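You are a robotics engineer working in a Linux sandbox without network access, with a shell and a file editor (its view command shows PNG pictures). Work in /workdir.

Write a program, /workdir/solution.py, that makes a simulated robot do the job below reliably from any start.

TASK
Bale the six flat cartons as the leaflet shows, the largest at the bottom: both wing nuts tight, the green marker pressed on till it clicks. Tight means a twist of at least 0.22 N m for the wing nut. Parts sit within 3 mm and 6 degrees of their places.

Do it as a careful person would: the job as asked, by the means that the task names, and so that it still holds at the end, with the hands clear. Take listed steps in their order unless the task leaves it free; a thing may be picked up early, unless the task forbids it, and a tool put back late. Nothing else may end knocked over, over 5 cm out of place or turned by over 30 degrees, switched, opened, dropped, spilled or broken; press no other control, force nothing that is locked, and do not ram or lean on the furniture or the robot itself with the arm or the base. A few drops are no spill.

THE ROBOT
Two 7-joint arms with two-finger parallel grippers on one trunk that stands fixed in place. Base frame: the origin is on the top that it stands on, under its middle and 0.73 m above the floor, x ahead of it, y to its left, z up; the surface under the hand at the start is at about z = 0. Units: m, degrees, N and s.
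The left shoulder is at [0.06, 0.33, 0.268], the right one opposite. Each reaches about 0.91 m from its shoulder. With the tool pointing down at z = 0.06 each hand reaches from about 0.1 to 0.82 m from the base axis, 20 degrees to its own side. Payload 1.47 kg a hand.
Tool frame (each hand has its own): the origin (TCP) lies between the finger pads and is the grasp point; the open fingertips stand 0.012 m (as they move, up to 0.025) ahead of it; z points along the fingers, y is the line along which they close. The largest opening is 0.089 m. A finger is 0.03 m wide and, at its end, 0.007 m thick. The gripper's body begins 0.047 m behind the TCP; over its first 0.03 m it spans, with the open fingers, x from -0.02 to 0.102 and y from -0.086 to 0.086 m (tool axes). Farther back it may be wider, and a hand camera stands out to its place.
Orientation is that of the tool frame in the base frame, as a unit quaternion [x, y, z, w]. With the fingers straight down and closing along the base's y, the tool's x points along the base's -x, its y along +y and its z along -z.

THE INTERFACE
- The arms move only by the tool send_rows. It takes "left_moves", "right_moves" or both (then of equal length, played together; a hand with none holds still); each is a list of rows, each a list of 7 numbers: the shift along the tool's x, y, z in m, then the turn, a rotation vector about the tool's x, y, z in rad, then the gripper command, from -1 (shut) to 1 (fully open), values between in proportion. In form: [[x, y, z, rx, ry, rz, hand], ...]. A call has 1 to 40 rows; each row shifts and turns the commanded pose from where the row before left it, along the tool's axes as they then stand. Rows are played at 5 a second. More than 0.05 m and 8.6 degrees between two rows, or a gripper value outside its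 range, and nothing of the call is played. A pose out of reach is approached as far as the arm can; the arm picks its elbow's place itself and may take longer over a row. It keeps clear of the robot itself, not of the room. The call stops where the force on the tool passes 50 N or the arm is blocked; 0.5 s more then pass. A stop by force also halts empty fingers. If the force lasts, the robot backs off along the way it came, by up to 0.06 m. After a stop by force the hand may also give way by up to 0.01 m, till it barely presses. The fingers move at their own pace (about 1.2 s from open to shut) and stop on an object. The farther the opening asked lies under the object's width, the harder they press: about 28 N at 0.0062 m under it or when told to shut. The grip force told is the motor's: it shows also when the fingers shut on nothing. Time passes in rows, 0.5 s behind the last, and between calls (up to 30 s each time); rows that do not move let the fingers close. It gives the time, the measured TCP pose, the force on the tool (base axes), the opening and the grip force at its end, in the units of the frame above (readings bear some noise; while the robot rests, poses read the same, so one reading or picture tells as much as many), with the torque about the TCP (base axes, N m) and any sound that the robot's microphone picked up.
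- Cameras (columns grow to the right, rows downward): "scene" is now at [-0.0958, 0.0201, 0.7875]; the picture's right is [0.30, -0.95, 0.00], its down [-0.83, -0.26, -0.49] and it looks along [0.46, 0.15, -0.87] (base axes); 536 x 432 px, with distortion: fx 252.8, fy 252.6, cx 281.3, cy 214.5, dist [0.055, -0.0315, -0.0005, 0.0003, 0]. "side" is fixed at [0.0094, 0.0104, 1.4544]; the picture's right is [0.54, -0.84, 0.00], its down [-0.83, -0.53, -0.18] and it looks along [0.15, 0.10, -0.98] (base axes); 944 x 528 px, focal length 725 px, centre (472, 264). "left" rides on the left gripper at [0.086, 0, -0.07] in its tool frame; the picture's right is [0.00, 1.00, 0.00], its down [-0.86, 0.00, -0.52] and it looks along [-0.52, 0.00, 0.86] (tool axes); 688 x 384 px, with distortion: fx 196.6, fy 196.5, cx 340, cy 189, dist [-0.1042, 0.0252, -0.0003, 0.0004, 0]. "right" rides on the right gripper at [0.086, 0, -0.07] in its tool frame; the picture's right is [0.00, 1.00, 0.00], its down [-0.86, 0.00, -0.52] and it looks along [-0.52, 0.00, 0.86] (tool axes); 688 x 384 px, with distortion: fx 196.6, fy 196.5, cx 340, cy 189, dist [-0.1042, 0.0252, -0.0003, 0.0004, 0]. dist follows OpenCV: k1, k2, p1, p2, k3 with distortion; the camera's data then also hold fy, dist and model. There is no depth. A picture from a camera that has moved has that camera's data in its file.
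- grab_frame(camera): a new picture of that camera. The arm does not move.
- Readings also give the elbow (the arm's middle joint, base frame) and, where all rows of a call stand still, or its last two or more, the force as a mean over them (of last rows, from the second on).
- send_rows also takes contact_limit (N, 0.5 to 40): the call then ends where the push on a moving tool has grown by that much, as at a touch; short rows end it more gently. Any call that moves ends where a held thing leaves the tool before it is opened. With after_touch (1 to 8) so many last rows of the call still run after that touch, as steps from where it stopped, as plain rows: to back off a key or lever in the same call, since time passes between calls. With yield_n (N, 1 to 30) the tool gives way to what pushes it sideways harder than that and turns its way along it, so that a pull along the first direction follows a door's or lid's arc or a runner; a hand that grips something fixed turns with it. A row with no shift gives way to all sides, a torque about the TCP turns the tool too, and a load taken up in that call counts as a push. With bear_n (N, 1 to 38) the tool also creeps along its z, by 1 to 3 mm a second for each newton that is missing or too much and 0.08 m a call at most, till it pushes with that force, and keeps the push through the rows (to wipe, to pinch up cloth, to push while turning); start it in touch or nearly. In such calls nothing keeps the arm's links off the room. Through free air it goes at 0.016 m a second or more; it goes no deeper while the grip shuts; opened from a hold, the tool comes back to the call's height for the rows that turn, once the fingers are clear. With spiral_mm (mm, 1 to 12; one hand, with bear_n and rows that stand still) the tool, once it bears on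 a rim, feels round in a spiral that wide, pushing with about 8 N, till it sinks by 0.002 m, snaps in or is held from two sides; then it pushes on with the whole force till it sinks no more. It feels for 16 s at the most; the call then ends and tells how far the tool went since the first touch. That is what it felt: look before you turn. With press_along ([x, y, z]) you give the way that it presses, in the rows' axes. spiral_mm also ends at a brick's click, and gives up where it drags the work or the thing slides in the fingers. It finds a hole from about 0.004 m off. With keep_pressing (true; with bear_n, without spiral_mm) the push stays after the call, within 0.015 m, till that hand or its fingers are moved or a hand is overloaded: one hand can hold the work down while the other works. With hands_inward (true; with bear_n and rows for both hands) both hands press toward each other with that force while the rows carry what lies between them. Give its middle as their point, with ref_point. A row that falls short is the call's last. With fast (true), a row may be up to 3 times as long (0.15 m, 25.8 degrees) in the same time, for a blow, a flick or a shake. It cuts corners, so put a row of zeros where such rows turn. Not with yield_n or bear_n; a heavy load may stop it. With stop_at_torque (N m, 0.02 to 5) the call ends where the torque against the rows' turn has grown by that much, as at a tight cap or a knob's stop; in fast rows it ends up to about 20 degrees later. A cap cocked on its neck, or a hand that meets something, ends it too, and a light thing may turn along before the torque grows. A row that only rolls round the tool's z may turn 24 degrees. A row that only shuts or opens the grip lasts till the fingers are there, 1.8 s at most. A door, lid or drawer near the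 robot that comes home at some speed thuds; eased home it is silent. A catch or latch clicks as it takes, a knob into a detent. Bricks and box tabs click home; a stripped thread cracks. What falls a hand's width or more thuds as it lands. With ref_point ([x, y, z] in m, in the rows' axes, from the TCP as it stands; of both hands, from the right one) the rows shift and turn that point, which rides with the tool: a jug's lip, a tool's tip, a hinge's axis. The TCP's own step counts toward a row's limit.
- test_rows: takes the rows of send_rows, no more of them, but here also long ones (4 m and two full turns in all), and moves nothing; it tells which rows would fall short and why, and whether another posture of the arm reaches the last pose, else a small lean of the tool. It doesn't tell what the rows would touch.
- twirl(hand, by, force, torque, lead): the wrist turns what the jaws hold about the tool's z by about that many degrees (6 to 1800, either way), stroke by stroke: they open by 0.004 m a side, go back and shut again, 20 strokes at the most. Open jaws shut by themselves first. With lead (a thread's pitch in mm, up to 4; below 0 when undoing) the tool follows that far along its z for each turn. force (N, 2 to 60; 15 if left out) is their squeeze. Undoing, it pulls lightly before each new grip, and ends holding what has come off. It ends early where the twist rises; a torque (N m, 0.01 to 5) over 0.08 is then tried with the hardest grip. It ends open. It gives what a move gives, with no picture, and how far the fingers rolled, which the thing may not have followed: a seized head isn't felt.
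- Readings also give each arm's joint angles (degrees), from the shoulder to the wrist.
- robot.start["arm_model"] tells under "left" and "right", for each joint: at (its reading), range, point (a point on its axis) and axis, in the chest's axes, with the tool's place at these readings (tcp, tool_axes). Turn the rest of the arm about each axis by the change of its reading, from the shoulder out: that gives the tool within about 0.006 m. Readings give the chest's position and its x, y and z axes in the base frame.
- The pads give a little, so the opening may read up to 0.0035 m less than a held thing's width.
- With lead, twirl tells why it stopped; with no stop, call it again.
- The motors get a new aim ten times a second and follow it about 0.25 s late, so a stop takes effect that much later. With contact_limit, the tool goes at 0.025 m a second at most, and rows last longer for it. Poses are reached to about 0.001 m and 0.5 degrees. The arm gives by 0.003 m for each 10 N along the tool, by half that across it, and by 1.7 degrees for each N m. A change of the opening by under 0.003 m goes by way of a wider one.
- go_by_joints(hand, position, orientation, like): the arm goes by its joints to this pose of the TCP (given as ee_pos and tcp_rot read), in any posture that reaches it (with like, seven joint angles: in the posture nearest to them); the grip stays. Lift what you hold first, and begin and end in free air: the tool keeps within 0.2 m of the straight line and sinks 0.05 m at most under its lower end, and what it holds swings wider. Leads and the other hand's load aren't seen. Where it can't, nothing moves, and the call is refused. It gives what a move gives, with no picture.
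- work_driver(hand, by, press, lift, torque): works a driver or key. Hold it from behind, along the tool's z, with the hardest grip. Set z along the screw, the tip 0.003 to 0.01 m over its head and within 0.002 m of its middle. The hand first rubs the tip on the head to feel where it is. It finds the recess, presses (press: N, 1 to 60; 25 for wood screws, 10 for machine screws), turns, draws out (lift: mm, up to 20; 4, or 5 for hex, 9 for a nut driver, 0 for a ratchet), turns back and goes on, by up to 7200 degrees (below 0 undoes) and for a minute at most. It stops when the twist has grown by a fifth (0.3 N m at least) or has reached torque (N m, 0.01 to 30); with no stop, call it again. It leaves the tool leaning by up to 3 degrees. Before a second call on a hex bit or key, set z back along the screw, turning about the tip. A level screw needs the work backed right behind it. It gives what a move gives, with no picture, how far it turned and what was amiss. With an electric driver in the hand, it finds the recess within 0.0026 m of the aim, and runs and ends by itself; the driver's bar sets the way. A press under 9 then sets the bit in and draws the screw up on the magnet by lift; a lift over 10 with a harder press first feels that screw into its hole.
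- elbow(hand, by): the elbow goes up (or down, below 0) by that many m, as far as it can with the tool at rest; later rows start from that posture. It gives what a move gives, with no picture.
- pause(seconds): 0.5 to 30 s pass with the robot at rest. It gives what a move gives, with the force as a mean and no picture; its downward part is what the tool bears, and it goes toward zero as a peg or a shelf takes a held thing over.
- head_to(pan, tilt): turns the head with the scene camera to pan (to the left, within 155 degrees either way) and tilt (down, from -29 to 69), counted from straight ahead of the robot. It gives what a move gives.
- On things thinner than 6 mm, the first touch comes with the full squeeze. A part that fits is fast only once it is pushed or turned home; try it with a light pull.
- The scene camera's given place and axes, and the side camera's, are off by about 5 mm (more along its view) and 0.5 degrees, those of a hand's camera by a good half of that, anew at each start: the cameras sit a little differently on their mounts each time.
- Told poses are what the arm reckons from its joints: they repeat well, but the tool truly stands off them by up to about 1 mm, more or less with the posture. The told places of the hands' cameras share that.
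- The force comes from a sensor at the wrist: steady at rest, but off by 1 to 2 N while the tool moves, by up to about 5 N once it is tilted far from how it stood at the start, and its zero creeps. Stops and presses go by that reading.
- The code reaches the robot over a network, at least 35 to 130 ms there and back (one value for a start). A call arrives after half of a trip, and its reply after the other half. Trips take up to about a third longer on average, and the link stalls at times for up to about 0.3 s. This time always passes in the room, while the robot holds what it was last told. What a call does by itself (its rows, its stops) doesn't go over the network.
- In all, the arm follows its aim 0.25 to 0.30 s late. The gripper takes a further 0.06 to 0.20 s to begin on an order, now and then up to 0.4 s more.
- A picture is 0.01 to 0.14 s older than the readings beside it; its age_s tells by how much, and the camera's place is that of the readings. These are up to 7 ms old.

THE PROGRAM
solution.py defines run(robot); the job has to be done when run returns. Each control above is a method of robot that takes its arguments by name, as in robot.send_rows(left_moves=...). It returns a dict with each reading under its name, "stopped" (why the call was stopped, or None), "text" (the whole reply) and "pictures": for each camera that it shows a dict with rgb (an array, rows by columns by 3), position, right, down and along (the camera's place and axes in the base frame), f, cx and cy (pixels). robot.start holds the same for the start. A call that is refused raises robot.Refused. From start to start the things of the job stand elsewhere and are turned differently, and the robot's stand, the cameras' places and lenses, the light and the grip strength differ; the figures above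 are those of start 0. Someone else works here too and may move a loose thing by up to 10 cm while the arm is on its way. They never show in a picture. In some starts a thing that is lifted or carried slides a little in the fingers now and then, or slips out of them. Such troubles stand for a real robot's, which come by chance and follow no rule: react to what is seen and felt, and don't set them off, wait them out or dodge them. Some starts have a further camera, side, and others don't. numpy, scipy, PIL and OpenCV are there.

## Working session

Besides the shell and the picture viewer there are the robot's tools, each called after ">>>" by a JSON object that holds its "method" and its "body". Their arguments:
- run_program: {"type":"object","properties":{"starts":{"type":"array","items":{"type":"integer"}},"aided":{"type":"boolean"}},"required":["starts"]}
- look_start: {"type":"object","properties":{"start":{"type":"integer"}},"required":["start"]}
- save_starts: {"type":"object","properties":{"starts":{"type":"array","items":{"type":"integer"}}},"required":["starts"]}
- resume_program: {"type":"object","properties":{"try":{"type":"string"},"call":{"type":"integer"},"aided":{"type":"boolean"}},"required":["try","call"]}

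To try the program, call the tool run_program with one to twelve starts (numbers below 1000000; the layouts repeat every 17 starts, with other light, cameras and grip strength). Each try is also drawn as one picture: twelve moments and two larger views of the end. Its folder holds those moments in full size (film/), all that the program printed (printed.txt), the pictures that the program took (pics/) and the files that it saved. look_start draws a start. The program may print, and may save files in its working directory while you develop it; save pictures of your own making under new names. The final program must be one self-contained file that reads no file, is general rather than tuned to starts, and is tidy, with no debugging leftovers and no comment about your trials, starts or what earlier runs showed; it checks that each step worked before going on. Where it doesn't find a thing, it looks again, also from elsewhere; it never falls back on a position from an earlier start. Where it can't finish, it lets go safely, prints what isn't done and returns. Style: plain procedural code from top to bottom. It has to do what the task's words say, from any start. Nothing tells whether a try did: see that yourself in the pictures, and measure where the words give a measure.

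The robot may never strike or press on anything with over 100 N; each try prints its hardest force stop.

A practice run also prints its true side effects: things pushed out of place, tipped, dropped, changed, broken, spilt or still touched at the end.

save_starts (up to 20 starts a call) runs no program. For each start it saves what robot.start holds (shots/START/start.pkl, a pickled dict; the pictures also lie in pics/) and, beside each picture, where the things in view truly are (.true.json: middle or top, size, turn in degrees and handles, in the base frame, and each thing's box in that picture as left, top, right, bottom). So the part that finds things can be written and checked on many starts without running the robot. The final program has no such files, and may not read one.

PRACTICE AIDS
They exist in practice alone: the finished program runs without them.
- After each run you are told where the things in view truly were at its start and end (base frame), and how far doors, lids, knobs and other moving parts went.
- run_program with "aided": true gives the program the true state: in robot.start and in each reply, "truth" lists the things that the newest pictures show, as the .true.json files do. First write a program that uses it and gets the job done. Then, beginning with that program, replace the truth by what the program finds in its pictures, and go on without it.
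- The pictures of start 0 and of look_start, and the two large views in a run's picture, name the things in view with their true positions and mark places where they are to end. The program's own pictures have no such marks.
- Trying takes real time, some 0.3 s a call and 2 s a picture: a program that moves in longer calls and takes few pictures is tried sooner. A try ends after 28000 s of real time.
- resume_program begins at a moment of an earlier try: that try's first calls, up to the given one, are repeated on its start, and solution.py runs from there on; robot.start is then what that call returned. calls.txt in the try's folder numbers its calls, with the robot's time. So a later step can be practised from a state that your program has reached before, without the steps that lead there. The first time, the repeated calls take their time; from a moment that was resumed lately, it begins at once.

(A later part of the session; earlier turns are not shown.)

```bash
cd /workdir && cat src/1_head.py src/2_motion.py
```

```text
"""Bale six flat cartons: posts, cartons from large to small, press bar, wing nuts, marker.

Lengths are in m, angles in degrees. A spot is a pose of a hand's TCP, written as
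[x, y, z, yaw, lean about x, lean about y], with x and y turned by the yaw. With all three
angles 0 the fingers point straight down and close along the base's y.
"""
from collections import namedtuple
from contextlib import suppress
from itertools import product
from types import SimpleNamespace

import cv2
import numpy as np
from scipy import ndimage
from scipy.optimize import least_squares
from scipy.spatial.transform import Rotation

# The parts. Places on the board are counted from its middle, with y along the studs.
BOARD_SIZE, BOARD_TOP = (0.24, 0.29), 0.020
HOLES = np.array([[0.102, 0.06], [0.102, -0.06], [-0.102, 0.06], [-0.102, -0.06]])
HOLE_RADIUS = 0.0085
STUDS, STUD_TOP = np.array([[0.0, -0.12], [0.0, 0.12]]), 0.100
POST_RADIUS, POST_FOOT, POST_TOP = 0.008, 0.003, 0.083
CARTONS = {'large': (0.18, 0.22), 'medium': (0.155, 0.19), 'small': (0.13, 0.16)}
CARTON_THICK, CARTON_CORNER = 0.0069, 0.003  # the corners are cut back by that much
RACK_FLOOR, RACK_TOP, HOLDER_TOP = 0.008, 0.06, 0.022
STACK_TOP = BOARD_TOP + 6 * CARTON_THICK
BAR_SIZE, BAR_THICK, PIN_TOP = (0.27, 0.032), 0.016, 0.028
BAR_TOP = STACK_TOP + BAR_THICK
HUB_RADIUS, HUB_TOP, WING_SPAN, NUT_TOP, PITCH = 0.0095, 0.012, 0.046, 0.023, 0.00125
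WING = ((0.009, 0.004), (0.020, 0.010), (0.023, 0.020), (0.016, 0.023), (0.009, 0.012))  # its corners, out and up
THREAD_START = BAR_TOP + 0.008  # a nut's underside where its thread catches
NUT_GRASP, SWING = 0.028, 0.062  # the TCP's height over a nut's underside, and the opening that clears its wings
MARKER_RADIUS, MARKER_TOP = 0.014, 0.018
LEAFLET_WIDTH, LEAFLET_LEAN, LEAFLET_DEPTH, LEAFLET_TOP = 0.42, 0.17, 0.193, 0.265
BENCH_BEHIND = 0.42  # from the board's middle to the back of the bench that it is screwed to
# Length, width, foot and top of each thing as it waits on the table; of a leaflet, its lowest strip.
SIZES = {'board': (*BOARD_SIZE, 0, BOARD_TOP), 'leaflet': (0.04, LEAFLET_WIDTH, 0, 0.005),
         'post': (2 * POST_RADIUS, 2 * POST_RADIUS, POST_FOOT, POST_TOP), 'bar': (*BAR_SIZE, 0, BAR_THICK),
         'nut': (WING_SPAN, 2 * HUB_RADIUS, 0, NUT_TOP), 'marker': (2 * MARKER_RADIUS, 2 * MARKER_RADIUS, 0, MARKER_TOP),
         **{kind: (long, CARTON_THICK, RACK_FLOOR, RACK_FLOOR + short) for kind, (short, long) in CARTONS.items()}}
# Where a carton on the pile is measured and pushed: an edge's outward normal, and the place along that edge.
EDGES = (((1, 0), 0.0), ((0, 1), 0.045), ((0, 1), -0.045))
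NAMES = {'post': 'guide post', 'bar': 'press bar', 'nut': 'wing nut', 'marker': 'marker', **{kind: kind + ' carton' for kind in CARTONS}}
TIGHT = 0.5  # N m, well over the 0.22 that is asked for

# Colours, as log(red / green) and log(blue / green), less those of the table.
TINTS = {'wood': (0.14, -0.14), 'kraft': (0.18, -0.28), 'grey': (-0.06, 0.11), 'yellow': (0.17, -0.75),
         'green': (-0.58, -0.24), 'blue': (-0.43, 0.53), 'red': (0.7, -0.04)}
COLOURS = {'board': 'wood', 'leaflet': 'grey', 'post': 'yellow', 'bar': 'blue', 'nut': 'grey', 'marker': 'green',
           'large': 'kraft', 'medium': 'grey', 'small': 'red'}
# How many there are of each thing, and the least contrast of an outline that counts as one.
WANTED = {'board': (1, 0.2), 'leaflet': (2, 0.12), 'post': (4, 0.22), 'bar': (1, 0.28), 'nut': (2, 0.2), 'marker': (1, 0.35),
          'large': (2, 0.1), 'medium': (2, 0.1), 'small': (2, 0.1)}
SHOWN = 0.25  # the least share of a fallen part's outline that has to show in its colour
TOPPLE = {'post': 4, 'bar': 10, 'nut': 36, 'marker': 42}  # the tilt from which a part still drops onto its underside
LEVELS = ('table', 'board', 'holder', 'pile', 'bar', ('bar', 0))  # the obstacles that a fallen part can lie on
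TRIES = 10  # to get a fallen part to stand
CELL = 0.002

# The robot.
HANDS, OTHER = ('right', 'left'), {'right': 'left', 'left': 'right'}
SHOULDER = {'left': np.array([0.06, 0.33, 0.268]), 'right': np.array([0.06, -0.33, 0.268])}
PARK = {'left': np.array([0.24, 0.57]), 'right': np.array([0.24, -0.57])}
DOWN = np.diag([-1.0, 1.0, -1.0])
OPEN, FINGER_THICK = 0.0888, 0.0065
HIGH = 0.33  # a hand at this height is over everything on the table

bot = SimpleNamespace(robot=None, reading=None, busy=None, aim={}, width={}, load={}, offset={}, mount={}, skew={}, cast={}, sounds=[])
job = SimpleNamespace(board=None, blocks={}, loose={}, left={}, tight=False)

# A way to do something: the hand, the spots it goes through, its opening, the obstacles it means to touch,
# and what else speaks against it.
Option = namedtuple('Option', 'hand spots width skip cost', defaults=[(), 0.0])
# A way to pinch a fallen part: the line along which the fingers close, the part's width there, the offset from its middle,
# the leans of the hand, and how far the fingertips may go below that point.
Pinch = namedtuple('Pinch', 'closing width offset leans bites', defaults=[(0, -15, 15, -30, 30), (0.011, 0.005)])


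class Trouble(Exception):
    """A step did not work out."""


class Slipped(Trouble):
    """What the hand carried has left the fingers."""


# ---------------------------------------------------------------- poses and moves

def wrap(angle, period=360.0):
    return (angle + period / 2) % period - period / 2


def heading(yaw):
    return np.array([np.cos(np.radians(yaw)), np.sin(np.radians(yaw))])


def yaw_of(vector):
    return np.degrees(np.arctan2(vector[1], vector[0]))


def turned(points, yaw):
    c, s = heading(yaw)
    return np.asarray(points, float) @ np.array([[c, s], [-s, c]])


def at_level(xy, z):
    xy = np.asarray(xy, float)
    return np.concatenate([xy, np.broadcast_to(z, xy.shape[:-1])[..., None]], -1)


def on_board(points):
    return job.board[:2] + turned(points, job.board[2])


def spot(xy, z, yaw, lean=(0.0, 0.0)):
    return np.array([xy[0], xy[1], z, yaw, lean[0], lean[1]], float)


def shifted(place, by):
    return place + np.r_[by, np.zeros(6 - len(by))]


def at_height(place, z):
    return shifted(place, [0, 0, z - place[2]])


def axes_of(place):
    """The tool's axes at a spot, as columns."""
    lean = Rotation.from_rotvec([place[4], place[5], 0], degrees=True)
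    return (Rotation.from_euler('z', place[3], degrees=True) * lean).as_matrix() @ DOWN


def spot_of(point, axes):
    """The spot at a point with these axes of the tool."""
    lean = np.cross([0, 0, -1], axes[:, 2]) / np.sinc(np.arccos(np.clip(-axes[2, 2], -1, 1)) / np.pi)
    yaw = yaw_of(Rotation.from_rotvec(-lean).as_matrix() @ axes @ DOWN[0])
    return np.r_[point, yaw, turned(np.degrees(lean[:2]), -yaw)]


def measured(hand):
    """The spot where the hand is, by the newest reading."""
    return spot_of(bot.reading[hand + '_ee_pos'] - bot.offset[hand], Rotation.from_quat(bot.reading[hand + '_tcp_rot']).as_matrix())


def bearing(hand, xy):
    return yaw_of(np.asarray(xy)[:2] - SHOULDER[hand][:2])


def radius_of(hand, xy):
    return np.linalg.norm(np.asarray(xy)[:2] - SHOULDER[hand][:2])


def within_reach(hand, xy, low=0.25, high=0.62):
    return SHOULDER[hand][:2] + np.clip(radius_of(hand, xy), low, high) * heading(bearing(hand, xy))


def roll_of(hand, place):
    """The wrist's roll at a spot, from 0 to 360; the wrist cannot pass through either end."""
    return (place[3] - bearing(hand, place)) % 360


def tip_reach(width):
    """How far the fingertips stand ahead of the TCP at this opening."""
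    return np.sqrt(0.055 ** 2 - (width / 2 - 0.0089) ** 2) - 0.030


def opening(hand):
    return bot.reading[hand + '_opening']


def note(reply):
    bot.reading = reply
    bot.sounds += [line for line in reply['text'].split('\n') if line.startswith('heard')]


def rows_for(hand, path):
    """The rows that lead a hand along a path of (spot, opening)."""
    last, rows = bot.aim[hand], []
    for place, width in path:
        axes = axes_of(last)
        turn = Rotation.from_matrix(axes.T @ axes_of(place)).as_rotvec()
        rows.append(np.r_[(place[:3] - last[:3]) @ axes, turn, np.clip(2 * width / OPEN - 1, -1, 1)].tolist())
        last = place
    return {hand + '_moves': rows}


def play(hand, path, **options):
    """Follow a path of (spot, opening). Returns why the hand was stopped, or None."""
    for first in range(0, len(path), 40):
        note(bot.robot.send_rows(**rows_for(hand, path[first:first + 40]), **options))
        last, bot.width[hand] = path[first:first + 40][-1]
        stopped = bot.reading['stopped']
        miss = measured(hand) - last
        miss[3] = wrap(miss[3])
        # Rows count from the commanded pose, which the readings show only with some scatter.
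        lost = stopped or 'bear_n' in options or np.linalg.norm(miss[:3]) > 0.002 or np.abs(miss[3:]).max() > 2
        bot.aim[hand] = last + miss * (1.0 if lost else 0.5)
        if hand in bot.load and (opening(hand) < 0.002 or 'left the tool' in (stopped or '')):
            raise Slipped('it slipped out of the fingers')
        if stopped:
            return stopped
    return None


def line(hand, start, goal, step=0.04):
    """Spots a row apart on a line that bends round the arm's foot and keeps the wrist within its range."""
    count = max(1, int(np.ceil(np.linalg.norm(goal[:3] - start[:3]) / step - 1e-6)))
    inner = min(radius_of(hand, start), radius_of(hand, goal), 0.25)
    while True:
        spots = np.linspace(start, goal, count + 1)
        spots[:, :2] = [within_reach(hand, place, inner, 1.0) for place in spots]
        rolls = np.linspace(roll_of(hand, start), roll_of(hand, goal), count + 1)
        spots[:, 3] = rolls + [bearing(hand, place) for place in spots]
        rows = np.diff(spots, axis=0)
        if np.linalg.norm(wrap(rows[:, 3:]), axis=1).max() < 8 and np.linalg.norm(rows[:, :3], axis=1).max() < 0.048:
            return list(spots[1:])
        count += 1


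def move(hand, goal, width=None, step=0.04, **options):
    width = bot.width[hand] if width is None else width
    return play(hand, [(place, width) for place in line(hand, bot.aim[hand], goal, step)], **options)


def feel(hand, goal, force):
    """Go slowly toward a spot; True if something stopped the hand on the way."""
    return move(hand, goal, step=0.004, contact_limit=force) is not None


def rise(hand, z, step=0.04):
    if bot.aim[hand][2] < z:
        move(hand, at_height(bot.aim[hand], z), step=step)


def grip(hand, width):
    """Open or shut the fingers. A fixed thing between them pulls the hand aside, but not its commanded pose."""
    aim = bot.aim[hand]
    play(hand, [(aim, width)])
    bot.aim[hand] = aim


def roll(hand, by, sink=0.0, rest=0, **options):
    """Turn the hand about the vertical, anticlockwise from above, and then rest for some rows."""
    aim, count = bot.aim[hand], int(np.ceil(abs(by) / 20))
    path = [(shifted(aim, [0, 0, -sink * i / count, by * i / count]), bot.width[hand]) for i in range(1, count + 1)]
    stopped = play(hand, path + path[-1:] * rest, **options)
    bot.aim[hand] = spot(aim, *bot.aim[hand][2:4], aim[4:])
    return stopped


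def press(hand, force, **options):
    """Bear straight down with a force."""
    down = [*map(float, -axes_of(bot.aim[hand])[2])]
    return play(hand, [(bot.aim[hand], bot.width[hand])] * 5, bear_n=force, press_along=down, **options)


# ---------------------------------------------------------------- keeping clear

def block(xy, yaw, size, top):
    """An obstacle: a box that stands on the table."""
    return np.array([xy[0], xy[1], yaw, size[0], size[1], top])


def box_points(x, y, z, gap=0.016):
    ticks = [np.linspace(low, high, int(abs(high - low) / gap) + 2) for low, high in (x, y, z)]
    return np.stack(np.meshgrid(*ticks), -1).reshape(-1, 3)


def body(size, place):
    """Points on the sides of an upright box, or of a cylinder if it is as wide as it is long."""
    length, width, foot, top = size
    if length == width:
        rim = heading(np.arange(0, 360, 15)).T * width / 2
    else:
        rim = box_points((-length / 2, length / 2), (-width / 2, width / 2), (0, 0))[::2, :2]
    heights = np.linspace(foot, top, int((top - foot) / 0.025) + 2)
    return np.vstack([at_level(place[:2] + turned(rim, place[2]), z) for z in heights])


def gripper_parts(width):
    """Points that fill the two fingers, the body, the camera and the wrist, in the tool's frame."""
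    tip, inner, knuckle = tip_reach(width), width / 2, 0.054 + 0.4 * width
    finger = np.vstack([box_points((-0.015, 0.015), (inner, inner + 0.007), (tip - 0.012, tip)),
                        box_points((-0.015, 0.015), (inner, inner + 0.013), (tip - 0.04, tip - 0.012)),
                        box_points((-0.015, 0.015), (inner, (inner + knuckle) / 2), (tip - 0.06, tip - 0.045)),
                        box_points((-0.015, 0.015), (inner, knuckle), (tip - 0.09, tip - 0.064))])
    return [finger, finger * [1, -1, 1], box_points((-0.03, 0.03), (-0.053, 0.053), (-0.08, -0.047)),
            box_points((0.04, 0.11), (-0.02, 0.02), (-0.095, -0.047), 0.024),
            box_points((-0.06, 0.04), (-0.053, 0.053), (-0.15, -0.08), 0.04),
            box_points((-0.045, 0.045), (-0.045, 0.045), (-0.32, -0.17), 0.05)]


def hand_points(hand, width):
    return np.vstack(gripper_parts(width) + ([bot.load[hand]] if hand in bot.load else []))


def strain(hand, place):
    """How near a spot is to the limits of the arm, with its elbow up: under 1 it is within them."""
    camera, _, along = axes_of(place).T
    back = place[:3] - 0.246 * along
    forearm = np.r_[heading(bearing(hand, back)), 0]
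    for _ in range(3):  # the wrist's middle lies off the tool's axis, on the side that the forearm comes from
        outward = forearm - along * (forearm @ along)
        outward /= np.linalg.norm(outward)
        arm = back - 0.076 * outward - SHOULDER[hand]
        stretch = np.linalg.norm(arm)
        slope = np.arcsin(arm[2] / stretch) - np.arccos(min((stretch ** 2 + 0.035) / (0.703 * stretch), 1)) - 0.22
        forearm = np.r_[np.cos(slope) * heading(yaw_of(arm)), np.sin(slope)]
    bend, spin = np.degrees(np.arccos(np.clip([forearm @ along, camera @ outward], -1, 1)))
    cramp = max(0.195 / radius_of(hand, back), 0.18 / radius_of(OTHER[hand], (back + place[:3]) / 2))
    return max(abs(stretch - 0.395) / 0.25, max(spin, abs(roll_of(hand, place) - 180)) / 166, (70 - bend) / 60, cramp)


def inside(offsets, yaw, size, margin=0.0):
    """Which offsets from a thing's middle lie within its footprint."""
    return (np.abs(turned(offsets, -yaw)) < np.array(size[:2]) / 2 + margin).all(-1)


def ground(cells, names=LEVELS):
    """The height of what a small thing would lie on at these places."""
    return np.max([top * inside(cells - [x, y], yaw, (length, width))
                   for name in names for x, y, yaw, length, width, top in job.blocks.get(name, [])], 0)


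def clearance(spots, points, skip=(), below=0.05):
    """The least distance from these points of a hand, at any of the spots, to an obstacle.

    Obstacles that end more than a given distance below all of the points do not count.
    """
    cloud = np.vstack([points @ axes_of(place).T + place[:3] for place in spots])
    least, lowest = 1.0, cloud[:, 2].min()
    for name, blocks in job.blocks.items():
        for x, y, yaw, length, width, top in ([] if name in skip else blocks):
            if top > lowest - below:
                near = cloud[cloud[:, 2] < top + 0.05]
                aside = np.maximum(np.abs(turned(near[:, :2] - [x, y], -yaw)) - [length / 2, width / 2], 0)
                least = min(least, np.hypot(np.hypot(*aside.T), np.maximum(near[:, 2] - top, 0)).min())
    return least


def merit(option):
    """More for room around the hand, less for strain."""
    worst = max(strain(option.hand, place) for place in option.spots)
    room = clearance(option.spots, hand_points(option.hand, option.width), option.skip, 0) if worst < 1 else 0
    if room <= 0:
        return -np.inf
    return min(room / 0.015, 1) - max(worst - 0.75, 0) - 0.1 * worst + 0.1 * (option.hand == bot.busy) - option.cost


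def raised(hand, place, z):
    """The spot lifted toward a height, as far as the arm reaches."""
    while z > place[2] and strain(hand, at_height(place, z)) > max(0.98, strain(hand, place)):
        z -= 0.01
    return at_height(place, max(z, place[2]))


def way(hand, start, goal, points):
    """Spots from start to goal: up, across as low as is clear, and down. None if there is no clear way."""
    wanted = np.clip(0.9 * clearance([start, goal], points), 0.003, 0.018)
    best, best_room = None, 0.0
    for z in np.arange(min(start[2], goal[2]), HIGH + 0.07, 0.03):
        up, down = raised(hand, start, z), raised(hand, goal, z)
        middle = (up + down) / 2
        middle[:2] = within_reach(hand, middle, min(radius_of(hand, up), radius_of(hand, down), 0.25), 1.0)
        for share in (0.5, 0, 1):
            middle[3] = bearing(hand, middle) + roll_of(hand, start) * (1 - share) + roll_of(hand, goal) * share
            across = line(hand, up, raised(hand, middle, z)) + line(hand, raised(hand, middle, z), down)
            room = clearance(across, points)
            if room > best_room:
                best, best_room = line(hand, start, up) + across + line(hand, down, goal), room
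            if room >= wanted:
                return best
    return best


def in_reach(hand, spots):
    path = [(place, bot.width[hand]) for place in spots[::-1][::len(spots) // 40 + 1][::-1]]
    return 'every row is in reach' in bot.robot.test_rows(**rows_for(hand, path))['text']


def way_to(hand, goal, width):
    """The way to a spot for a hand that first narrows its fingers, if they are to be narrower."""
    if hand not in bot.load and width < opening(hand) - 0.015:
        grip(hand, width)
    return way(hand, bot.aim[hand], goal, hand_points(hand, max(width, opening(hand))))


def follow(hand, spots, width):
    if spots is None:
        raise Trouble('there is no clear way for the hand')
    stopped = play(hand, [(place, 0 if hand in bot.load else width) for place in spots])
    if stopped or np.linalg.norm(measured(hand)[:3] - spots[-1][:3]) > 0.01:
        raise Trouble('the arm was held up on its way')
    if bot.reading[hand + '_elbow'][2] < 0.5 and abs(bot.reading[hand + '_joint angles'][2]) > 35:
        note(bot.robot.elbow(hand=hand, by=0.1))


def travel(hand, goal, width=None):
    """Go to a spot in free air."""
    width = bot.width[hand] if width is None else width
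    follow(hand, way_to(hand, goal, width), width)


def approach(options):
    """Go to the first spot of the best option that the arm can follow to its end. Returns that option."""
    scores = np.array([merit(option) for option in options])
    for index in np.argsort(-scores)[:np.sum(scores > -np.inf)]:
        hand, spots, width = options[index][:3]
        use(hand)
        path = way_to(hand, spots[0], width)
        if path is not None and in_reach(hand, path + spots[1:]):
            follow(hand, path, width)
            return options[index]
    raise Trouble('no hand can get there')


def raise_elbow(hand, goal):
    """Go to a high spot in the posture with the elbow over the shoulder."""
    side = 1 if hand == 'right' else -1
    like = [side * bearing(hand, goal), -25, 0, 125, 0, 80, side * (180 - roll_of(hand, goal))]
    note(bot.robot.go_by_joints(hand=hand, position=[*map(float, goal[:3] + bot.offset[hand])], like=[*map(float, like)],
                                orientation=[*map(float, Rotation.from_matrix(axes_of(goal)).as_quat())]))
    bot.aim[hand] = measured(hand)


def park(hand):
    if np.linalg.norm(bot.aim[hand][:2] - PARK[hand]) > 0.02:
        travel(hand, spot(PARK[hand], HIGH, bearing(hand, PARK[hand]) + np.clip(roll_of(hand, bot.aim[hand]), 120, 240)))


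def use(hand):
    """Get the other hand out of this one's way."""
    park(OTHER[hand])
    bot.busy = hand
```

```bash
cd /workdir && cat src/3_vision.py
```

```text
# ---------------------------------------------------------------- pictures

def look(hand):
    """A picture from a hand at rest."""
    note(bot.robot.pause(seconds=0.5))
    return prepare(SimpleNamespace(hand=hand, place=measured(hand), opening=opening(hand),
                                   **bot.robot.grab_frame(camera=hand)['pictures'][hand]))


def prepare(view):
    """Add to a view its brightness and tint, as logarithms, and the pixels that the gripper leaves free."""
    red, green, blue = np.log(cv2.GaussianBlur(view.rgb.astype(np.float32), (0, 0), 0.8) + 5).transpose(2, 0, 1)
    view.light, view.tint, view.shades = (red + green + blue) / 3, np.dstack([red - green, blue - green]), {}
    view.free = np.pad(np.ones(np.subtract(red.shape, 4), np.float32), 2)
    for part in gripper_parts(view.opening)[:3]:
        blank(view, part @ axes_of(view.place).T + view.place[:3])
    return view


def blank(view, points):
    """Leave the outline of a convex thing out of a view."""
    cv2.fillConvexPoly(view.free, cv2.convexHull(project(view, points).round().astype(np.int32)), 0)


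def camera_of(view):
    """The camera's place and axes, corrected for the way it sits on its mount."""
    axes = np.array([view.right, view.down, view.along], float).T
    mount = bot.mount[view.hand]
    origin = view.position + axes @ mount[:3] - bot.offset[view.hand] - bot.skew[view.hand]
    return origin, axes @ Rotation.from_rotvec(mount[3:]).as_matrix()


def slopes(view, points):
    """The rays to points, as a camera without distortion would show them."""
    origin, axes = camera_of(view)
    local = (np.asarray(points, float) - origin) @ axes
    return np.clip(local[..., :2] / np.maximum(local[..., 2:], 1e-3), -2.5, 2.5)


def pixels_of(view, rays):
    x, y = rays[..., 0], rays[..., 1]
    k1, k2, p1, p2, k3 = getattr(view, 'dist', np.zeros(5))
    r2 = x * x + y * y
    gain = 1 + r2 * (k1 + r2 * (k2 + r2 * k3))
    x, y = x * gain + 2 * p1 * x * y + p2 * (r2 + 2 * x * x), y * gain + p1 * (r2 + 2 * y * y) + 2 * p2 * x * y
    return np.stack([view.f * x + view.cx, getattr(view, 'fy', view.f) * y + view.cy], -1)


def project(view, points):
    """The pixels (column, row) at which points show."""
    return pixels_of(view, slopes(view, points))


def sample(image, pixels):
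    return ndimage.map_coordinates(image, [pixels[..., 1], pixels[..., 0]], order=1)


def grid(xs, ys):
    return np.stack(np.meshgrid(xs, ys, indexing='ij'), -1)


def balance(views):
    """Learn each camera's colour cast from the strip of table in front of the robot, leaving out anything blue."""
    strip = at_level(grid(np.arange(0.07, 0.145, 0.005), np.arange(-0.24, 0.24, 0.005)).reshape(-1, 2), 0)
    for hand in HANDS:
        tints = []
        for view in views:
            pixels = project(view, strip)
            columns, rows = pixels[sample(view.free, pixels) > 0.99].astype(int).T
            tints += [view.tint[rows, columns]] if view.hand == hand else []
        tints = np.vstack(tints)
        bot.cast[hand] = np.median(tints[tints[:, 1] < tints[:, 0] + 0.15], 0)


def shade(view, colour):
    """How much each pixel looks like a colour: about 1 where it does, and about 0 on the table."""
    if colour not in view.shades:
        tint = view.tint - bot.cast[view.hand]
        if colour == 'hole':
            image = -view.light - 1.5 * (tint[..., 1] - tint[..., 0]).clip(0, 0.25)
        else:
            aim = np.array(TINTS[colour])
            share = tint @ aim / (aim @ aim)
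            astray = np.linalg.norm(tint - share.clip(-1, 1.7)[..., None] * aim, axis=-1)
            image = share.clip(-0.5, 1.7 if colour == 'grey' else 1.2) * np.exp(-(astray / (0.07 + 0.3 * np.linalg.norm(aim))) ** 4)
            if colour == 'grey':
                image *= (view.light - np.median(view.light) + 1.1).clip(0, 0.4) / 0.4
        view.shades[colour] = image.astype(np.float32)
    return view.shades[colour]


# ---------------------------------------------------------------- finding things

def disc(xy, radius, z):
    return at_level(xy[:2] + radius * heading(np.arange(0, 360, 15)).T, z)


def looks(kind, place, lift=0.0):
    """What shows of a thing: convex patches, as (points, colour, weight)."""
    def here(points):
        return at_level(place[:2] + turned(np.array(points)[:, :2], place[2]), np.array(points)[:, 2] + lift)

    if kind == 'hole':
        return [(disc(place, HOLE_RADIUS, BOARD_TOP), 'hole', 1)]
    if kind == 'leaflet':
        return [(here([(0.3 * k * LEAFLET_LEAN - SIZES[kind][0] / 2, side * LEAFLET_WIDTH / 2, 0.3 * k * LEAFLET_TOP)
                       for k in (0, 1) for side in (1, -1)]), 'grey', 1)]
    if kind == 'nut':
        wings = [here([(end * r, side * 0.002, z) for r, z in ((0.009, 0.014), (0.021, NUT_TOP)) for side in (1, -1)])
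                 for end in (1, -1)]
        return [(disc(place, 0.004, HUB_TOP + lift), 'hole', 2), (disc(place, HUB_RADIUS, HUB_TOP + lift), 'grey', 1),
                *[(wing, 'grey', 1) for wing in wings]]
    length, width, foot, top = SIZES[kind]
    if kind == 'post':
        foot, top = (foot, foot + 0.02) if lift else (BOARD_TOP, top)
    elif kind in CARTONS:
        foot = top - 0.02
    patches = [(body((length - 0.005 * (kind in CARTONS), width, foot + lift, top + lift), place), COLOURS[kind], 1)]
    if kind == 'bar':
        patches += [(disc(place[:2] + end * STUDS[1, 1] * heading(place[2]), 0.005, top + lift), 'blue', -1) for end in (1, -1)]
    if kind in CARTONS:
        patches += [(body((0.004, 0.02, top, top), place + np.r_[end * (length / 2 - 0.005) * heading(place[2]), 0]),
                     COLOURS[kind], 4) for end in (1, -1)]
    return patches


def contrast(views, patches):
    """How well the outlines of patches lie on edges of their colours in the views: summed, and per pixel."""
    total, count = 0.0, 10.0
    for view in views:
        for points, colour, weight in patches:
            hull = cv2.convexHull(slopes(view, points).astype(np.float32))[:, 0]
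            hull = np.vstack([hull, hull[:1]])
            along = np.r_[0, np.linalg.norm(np.diff(hull, axis=0), axis=1).cumsum()]
            ticks = np.linspace(0, along[-1], int(np.clip(along[-1] * view.f, 16, 400)))
            rim = pixels_of(view, np.c_[np.interp(ticks, along, hull[:, 0]), np.interp(ticks, along, hull[:, 1])])
            rim, step = (rim[1:] + rim[:-1]) / 2, np.diff(rim, axis=0)
            length = np.linalg.norm(step, axis=1) + 1e-9
            inward = 1.2 * step[:, ::-1] * [-1, 1] / length[:, None]
            inner, outer = sample(shade(view, colour), np.array([rim + inward, rim - inward]))
            seen = length * (sample(view.free, rim) > 0.99)
            total, count = total + weight * seen @ (inner - outer), count + seen.sum()
    return total, total / count


def settle(views, kind, place, span, lift=0.0, turn=True):
    """Shift and turn a thing till its outline fits the views best. Returns its place and the contrast there."""
    def score(trial):
        return contrast(views, looks(kind, trial, lift))[0]

    degrees = {'nut': 4000, 'marker': 0, 'post': 0, 'hole': 0}.get(kind, 400) * turn
    moves = np.array([[1, 0, 0], [0, 1, 0], [1, 1, 0], [1, -1, 0], [0, 0, degrees]][:5 if degrees else 4])
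    ticks = np.linspace(-span, span, 2 * int(span / 0.002) + 1)
    for _ in range(2 if degrees else 1):
        place = max((place + [x, y, 0] for x in ticks for y in ticks), key=score)
        if degrees:
            place = max((place + [0, 0, yaw] for yaw in degrees * np.linspace(-0.0225, 0.0225, 31)), key=score)
        for step in (0.002, 0.001, 0.0005, 0.00025):
            for _ in range(8):
                last, place = place, max([place, *(place + step * np.vstack([moves, -moves]))], key=score)
                if place is last:
                    break
    return place, contrast(views, looks(kind, place, lift))[1]


def from_above(views, colour, cells, z):
    """A colour's shade on a level, from all the views that show it, the steepest counting most."""
    total, weights = 0.0, 1e-6
    for view in views:
        pixels = project(view, at_level(cells, z))
        aside = np.linalg.norm(cells - view.position[:2], axis=-1) / (view.position[2] - z)
        weight = sample(view.free, pixels) * np.exp(-(aside / 0.6) ** 2)
        total, weights = total + weight * sample(shade(view, colour), pixels), weights + weight
    return (total / weights).astype(np.float32)


def overlap(kind, offsets, yaw, margin=0.006):
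    """Which offsets between two things of a kind would make them overlap."""
    return inside(offsets, yaw, 2 * np.array(SIZES[kind][:2]), margin)


def taken_by(names, cells):
    """Which places lie within any of the named obstacles."""
    return np.any([inside(cells - [x, y], yaw, (length, width), 0.008)
                   for name in names for x, y, yaw, length, width, _ in job.blocks.get(name, [])], 0)


def occupied(kind, cells):
    """Which places cannot hold a waiting thing of this kind, since something else is there."""
    return taken_by(['wall', 'robot', 'board', 'bare'] + ['leaflet'] * (kind != 'leaflet')
                    + ['holder', 'rack', ('bar', 0)] * (kind == 'nut'), cells)


def candidates(views, kind, cells, count):
    """The places on the open table where it looks most as if a thing of this kind were there."""
    size = {'nut': (2 * HUB_RADIUS, 2 * HUB_RADIUS, 0, HUB_TOP)}.get(kind, SIZES[kind])
    image = from_above(views, COLOURS[kind], cells, size[3])
    ticks = CELL * np.arange(-int(max(size[:2]) / 2 / CELL) - 12, int(max(size[:2]) / 2 / CELL) + 13)
    yaws = [0] if size[0] == size[1] else np.arange(-90, 90, 3) if kind == 'bar' else np.arange(-21, 22, 1.5)
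    scores = []
    for yaw in yaws:
        core, around = inside(grid(ticks, ticks), yaw, size), inside(grid(ticks, ticks), yaw, size, 0.012)
        scores.append(cv2.filter2D(image, -1, core / core.sum() - (around & ~core) / (around & ~core).sum(),
                                   borderType=cv2.BORDER_CONSTANT))
    score, found = np.max(scores, 0), []
    score[occupied(kind, cells)] = -1
    for _ in range(count):
        at = np.unravel_index(score.argmax(), score.shape)
        found.append(np.r_[cells[at], yaws[np.argmax([each[at] for each in scores])]])
        score[overlap(kind, cells - cells[at], found[-1][2])] = -1
    return found


def find(views, kind, around=None):
    """The places of the things of a kind that the views show, the plainest first."""
    if around is not None:
        cells = around[:2] + grid(*[np.arange(-0.17, 0.17, CELL)] * 2)
    elif kind == 'leaflet':
        cells = job.board[:2] + grid(np.arange(0.06, BENCH_BEHIND - 0.14, CELL), np.arange(-1.1, 0.4, CELL))
    else:
        cells = grid(np.arange(0, 0.75, CELL), np.arange(-0.55, 0.55, CELL))
    count, least = WANTED[kind]
    fits = [settle(views, kind, place, 0.008) for place in candidates(views, kind, cells, 2 * count + 2)]
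    found = []
    for place, score in sorted(fits, key=lambda fit: -fit[1]):
        doubled = any(overlap(kind, place[:2] - other[:2], other[2], 0.15 if kind == 'leaflet' else 0.006) for other in found)
        if score > least and not doubled and not occupied(kind, place[:2]):
            found.append(place)
    return found[:count]


def by_its_end(kind, view, place):
    """A standing carton's place, set right along its length by the end that lies under the camera."""
    length, _, foot, top = SIZES[kind]
    forward = place[2] + 180 * (abs(wrap(view.place[3] - place[2])) < 90)
    along = length / 2 + np.arange(-0.09, 0.09, 0.0005)
    cells = turned(grid(along, np.array([-9, -8, -2, -1, 0, 1, 2, 8, 9]) / 1000), forward)
    pixels = project(view, at_level(place[:2] + cells, top))
    colours = np.array([sample(image, pixels) for image in (view.light / 2, view.tint[..., 0], view.tint[..., 1])])
    stands_out = np.minimum(*[np.linalg.norm(colours[..., 2:7] - flank.mean(-1, keepdims=True), axis=0).mean(-1)
                              for flank in (colours[..., :2], colours[..., 7:])])
    end = along[np.cumsum(stands_out.clip(0, 0.18) - 0.09).argmax()]
    camera = camera_of(view)[0]
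    beyond = (camera[:2] - place[:2]) @ heading(forward) - end  # a camera beyond the end sees its foot instead
    end += -beyond * (top - foot) / (camera[2] - top) if beyond > 0 else CARTON_CORNER
    return place + np.r_[(end - length / 2) * heading(forward), 0]


def locate(kind, view, place):
    """Where a thing that was last seen at a place is now, by a close view; None if it is not there."""
    seen, score = settle([view], kind, place, 0.012)
    if score > 1.2 * WANTED[kind][1]:
        return by_its_end(kind, view, seen) if kind in CARTONS else seen
    return None


def held(kind, view, drop):
    """How far the middle of the held part lies from the TCP, along the fingers' faces."""
    middle = view.place[:3] + axes_of(view.place) @ bot.load[view.hand].mean(0)
    seen, score = settle([view], kind, np.r_[middle[:2], view.place[3]], 0.01, view.place[2] - drop - SIZES[kind][2])
    return ((seen if score > WANTED[kind][1] else middle)[:2] - view.place[:2]) @ heading(view.place[3])


def off_centre(kind, level, view):
    """How far the top carton lies off the board's middle: across, and along at either of its flaps."""
    def edge(side, along):
        outward = np.arange(-0.015, 0.011 if kind == 'large' else 0.03, 0.00025)
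        cells = grid(outward + np.abs(side) @ CARTONS[kind] / 2, along + np.linspace(-0.02, 0.02, 21)) @ [side, np.abs(side[::-1])]
        profile = sample(shade(view, COLOURS[kind]), project(view, at_level(on_board(cells), level + CARTON_THICK))).mean(1)
        return outward[ndimage.gaussian_filter1d(profile, 5, order=1).argmin()]

    return np.array([edge(np.array(side), along) - edge(-np.array(side), along) for side, along in EDGES]) / 2


def fit_mount(hand, views):
    """Work out from the board's holes how the camera sits on the hand. Returns the board's place, as this hand sees it."""
    sightings = []
    for view in views:
        for hole in HOLES:
            place, score = settle([view], 'hole', np.r_[on_board(hole), 0], 0.012)
            if score > 0.12:
                sightings.append((view, hole, project(view, at_level(place[:2], BOARD_TOP))))

    def misses(values):
        bot.mount[hand] = values[:6]
        return np.concatenate([values[:6] / np.repeat([0.015, 0.04], 3)] + [
            project(view, at_level(values[6:8] + turned(hole, values[8]), BOARD_TOP)) - pixel for view, hole, pixel in sightings])

    result = least_squares(misses, np.r_[np.zeros(6), job.board], x_scale=[0.001] * 8 + [0.1], loss='cauchy', f_scale=0.7)
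    if np.sum(np.linalg.norm(misses(result.x)[6:].reshape(-1, 2), axis=1) < 1.2) < 8:
        raise Trouble('the holes of the board cannot be made out')
    return result.x[6:]


# ---------------------------------------------------------------- finding a part that has fallen

def without_lookalikes(view, kind):
    """Leave out of a view the things in their places that have the colour of this kind of part."""
    names = {'post': ['posts'], 'nut': ['studs', 'pin', 'nuts']}.get(kind, []) + [(kind, index) for index in range(WANTED[kind][0])]
    for name in names:
        for x, y, yaw, length, width, top in job.blocks.get(name, []):
            blank(view, body((length + 0.005, width + 0.005, ground(np.array([x, y])), top), np.array([x, y, yaw])))
    if kind in ('nut', 'marker'):  # the rim of the medium cartons is grey with a green stripe
        (inner_x, inner_y), (x, y) = np.array(CARTONS['small']) / 2, np.array(CARTONS['medium']) / 2 + 0.002
        for xs, ys in (((inner_x, x), (-y, y)), ((-x, x), (inner_y, y))):
            strip = box_points(xs, ys, (BOARD_TOP + 2 * CARTON_THICK, BOARD_TOP + 4 * CARTON_THICK))
            for side in (1, -1):
                blank(view, at_level(on_board(side * strip[:, :2]), strip[:, 2]))
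    return view


def blobs(views, kind, count):
    """The places on any level where a patch of a part's colour stands out most."""
    cells = grid(np.arange(-0.03, 0.75, CELL), np.arange(-0.55, 0.75, CELL))
    level = ground(cells) + 0.01
    image = from_above(views, COLOURS[kind], cells, level).clip(0, 1)
    size = SIZES[kind][1] / CELL
    score = cv2.GaussianBlur(image, (0, 0), 0.4 * size) - cv2.GaussianBlur(image, (0, 0), 1.5 * size)
    score[taken_by(['wall', 'robot', 'leaflet', 'bare'], cells)] = -1
    found = []
    for _ in range(count):
        at = np.unravel_index(score.argmax(), score.shape)
        found.append(np.r_[cells[at], level[at]])
        score[np.linalg.norm(cells - cells[at], axis=-1) < 0.04] = -1
    return found


def pieces_of(kind):
    """Points round each convex piece of a part, about its middle, with z along its axis."""
    length, width, foot, top = SIZES[kind]
    if kind == 'nut':
        wing = np.array([(out, side, up - top / 2) for out, up in WING for side in (0.0015, -0.0015)])
        return [body((width, width, -top / 2, HUB_TOP - top / 2), np.zeros(3)), wing, wing * [-1, 1, 1]]
    return [body((length, width, (foot - top) / 2, (top - foot) / 2), np.zeros(3))]


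def points_of(kind, middle, axes):
    return np.vstack(pieces_of(kind)) @ axes.T + middle


def covered(view, image, pieces):
    """The sum of an image within the outline of some convex pieces, for each of many poses."""
    sums = []
    for outlines in zip(*[(project(view, piece) * 16).astype(np.int32) for piece in pieces]):
        left, top, width, height = cv2.boundingRect(np.vstack(outlines).clip(0) // 16)
        window = image[top:top + height + 1, left:left + width + 1]
        mask = np.zeros(window.shape, np.uint8)
        for outline in outlines if window.size else []:
            cv2.fillConvexPoly(mask, cv2.convexHull(outline) - (16 * left, 16 * top), 1, shift=4)
        sums.append(window[mask > 0].sum())
    return np.array(sums)


def pose_of(views, kind, near):
    """The middle and the axes of a part that lies in any way near a point, and the share of it that shows in its colour."""
    pieces, random, count = pieces_of(kind), np.random.default_rng(0), 150
    size = np.linalg.norm(np.vstack(pieces), axis=1).max()
    holes = {'nut': [(-1, -NUT_TOP / 2), (1, HUB_TOP - NUT_TOP / 2)], 'marker': [(-1, -MARKER_TOP / 2)]}.get(kind, [])
    colours, darks, scales = [], [], [view.f / np.linalg.norm(view.position - near) for view in views]
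    for view, scale in zip(views, scales):
        colour = (255 * shade(view, COLOURS[kind]).clip(0, 1)).astype(np.uint8)
        around = cv2.medianBlur(colour, int(2 * SIZES[kind][1] * scale) * 2 + 1)
        colours.append((cv2.subtract(colour, around) / 255 - 0.3) * view.free)
        dark = (cv2.blur(view.light, (int(0.02 * scale) | 1,) * 2) - view.light).clip(0, 0.6) / 0.6 - 0.4
        darks.append(cv2.blur(dark * view.free, (int(0.005 * scale) | 1,) * 2) * (0.009 * scale) ** 2)

    def score(middles, axes):
        total = 0.0
        for view, colour, dark in zip(views, colours, darks):
            total += covered(view, colour, [piece @ axes.transpose(0, 2, 1) + middles[:, None] for piece in pieces])
            for side, up in holes:
                facing = side * (axes[:, :, 2] * (view.position - middles)).sum(1) > 0
                total += facing * sample(dark, project(view, middles + up * axes[:, :, 2]))
        return total

    cells = near[:2] + grid(*[np.arange(-0.06, 0.061, 0.003)] * 2).reshape(-1, 2)
    cells = np.vstack([at_level(cells, z) for z in np.arange(0.005, 0.11, 0.004)])
    patch = sum(sample(cv2.GaussianBlur(colour, (0, 0), 0.006 * scale), project(view, cells))
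                for view, colour, scale in zip(views, colours, scales)) / len(views)
    middles = np.tile(cells[np.argmax(patch - 2 * np.linalg.norm(cells - near, axis=1))], (count, 1))
    tilts = random.choice([0] if kind == 'bar' else [0, 90, 90, 180], count)
    axes = Rotation.from_euler('zxz', np.c_[random.normal(0, 15, count), tilts, random.uniform(0, 360, count)], degrees=True).as_matrix()
    scores = score(middles, axes)
    for span, steps, keep in ((0.25 * size, 25, 40), (0.1 * size, 40, 12), (0.0015, 60, 4), (0.0005, 60, 1)):
        for _ in range(steps):
            shifts, turns = random.normal(0, span, (2, len(scores), 3)) * random.random((2, len(scores), 3))
            new_middles, new_axes = middles + shifts, Rotation.from_rotvec(turns / size).as_matrix() @ axes
            new = score(new_middles, new_axes)
            better = new > scores
            middles[better], axes[better], scores[better] = new_middles[better], new_axes[better], new[better]
        best = np.argsort(-scores)[:keep]
        middles, axes, scores = middles[best], axes[best], scores[best]
    area = sum(covered(view, view.free / 2 + 0.5, [(piece @ axes[0].T + middles)[None] for piece in pieces])[0] for view in views)
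    return middles[0], axes[0], scores[0] / max(area, 1)
```

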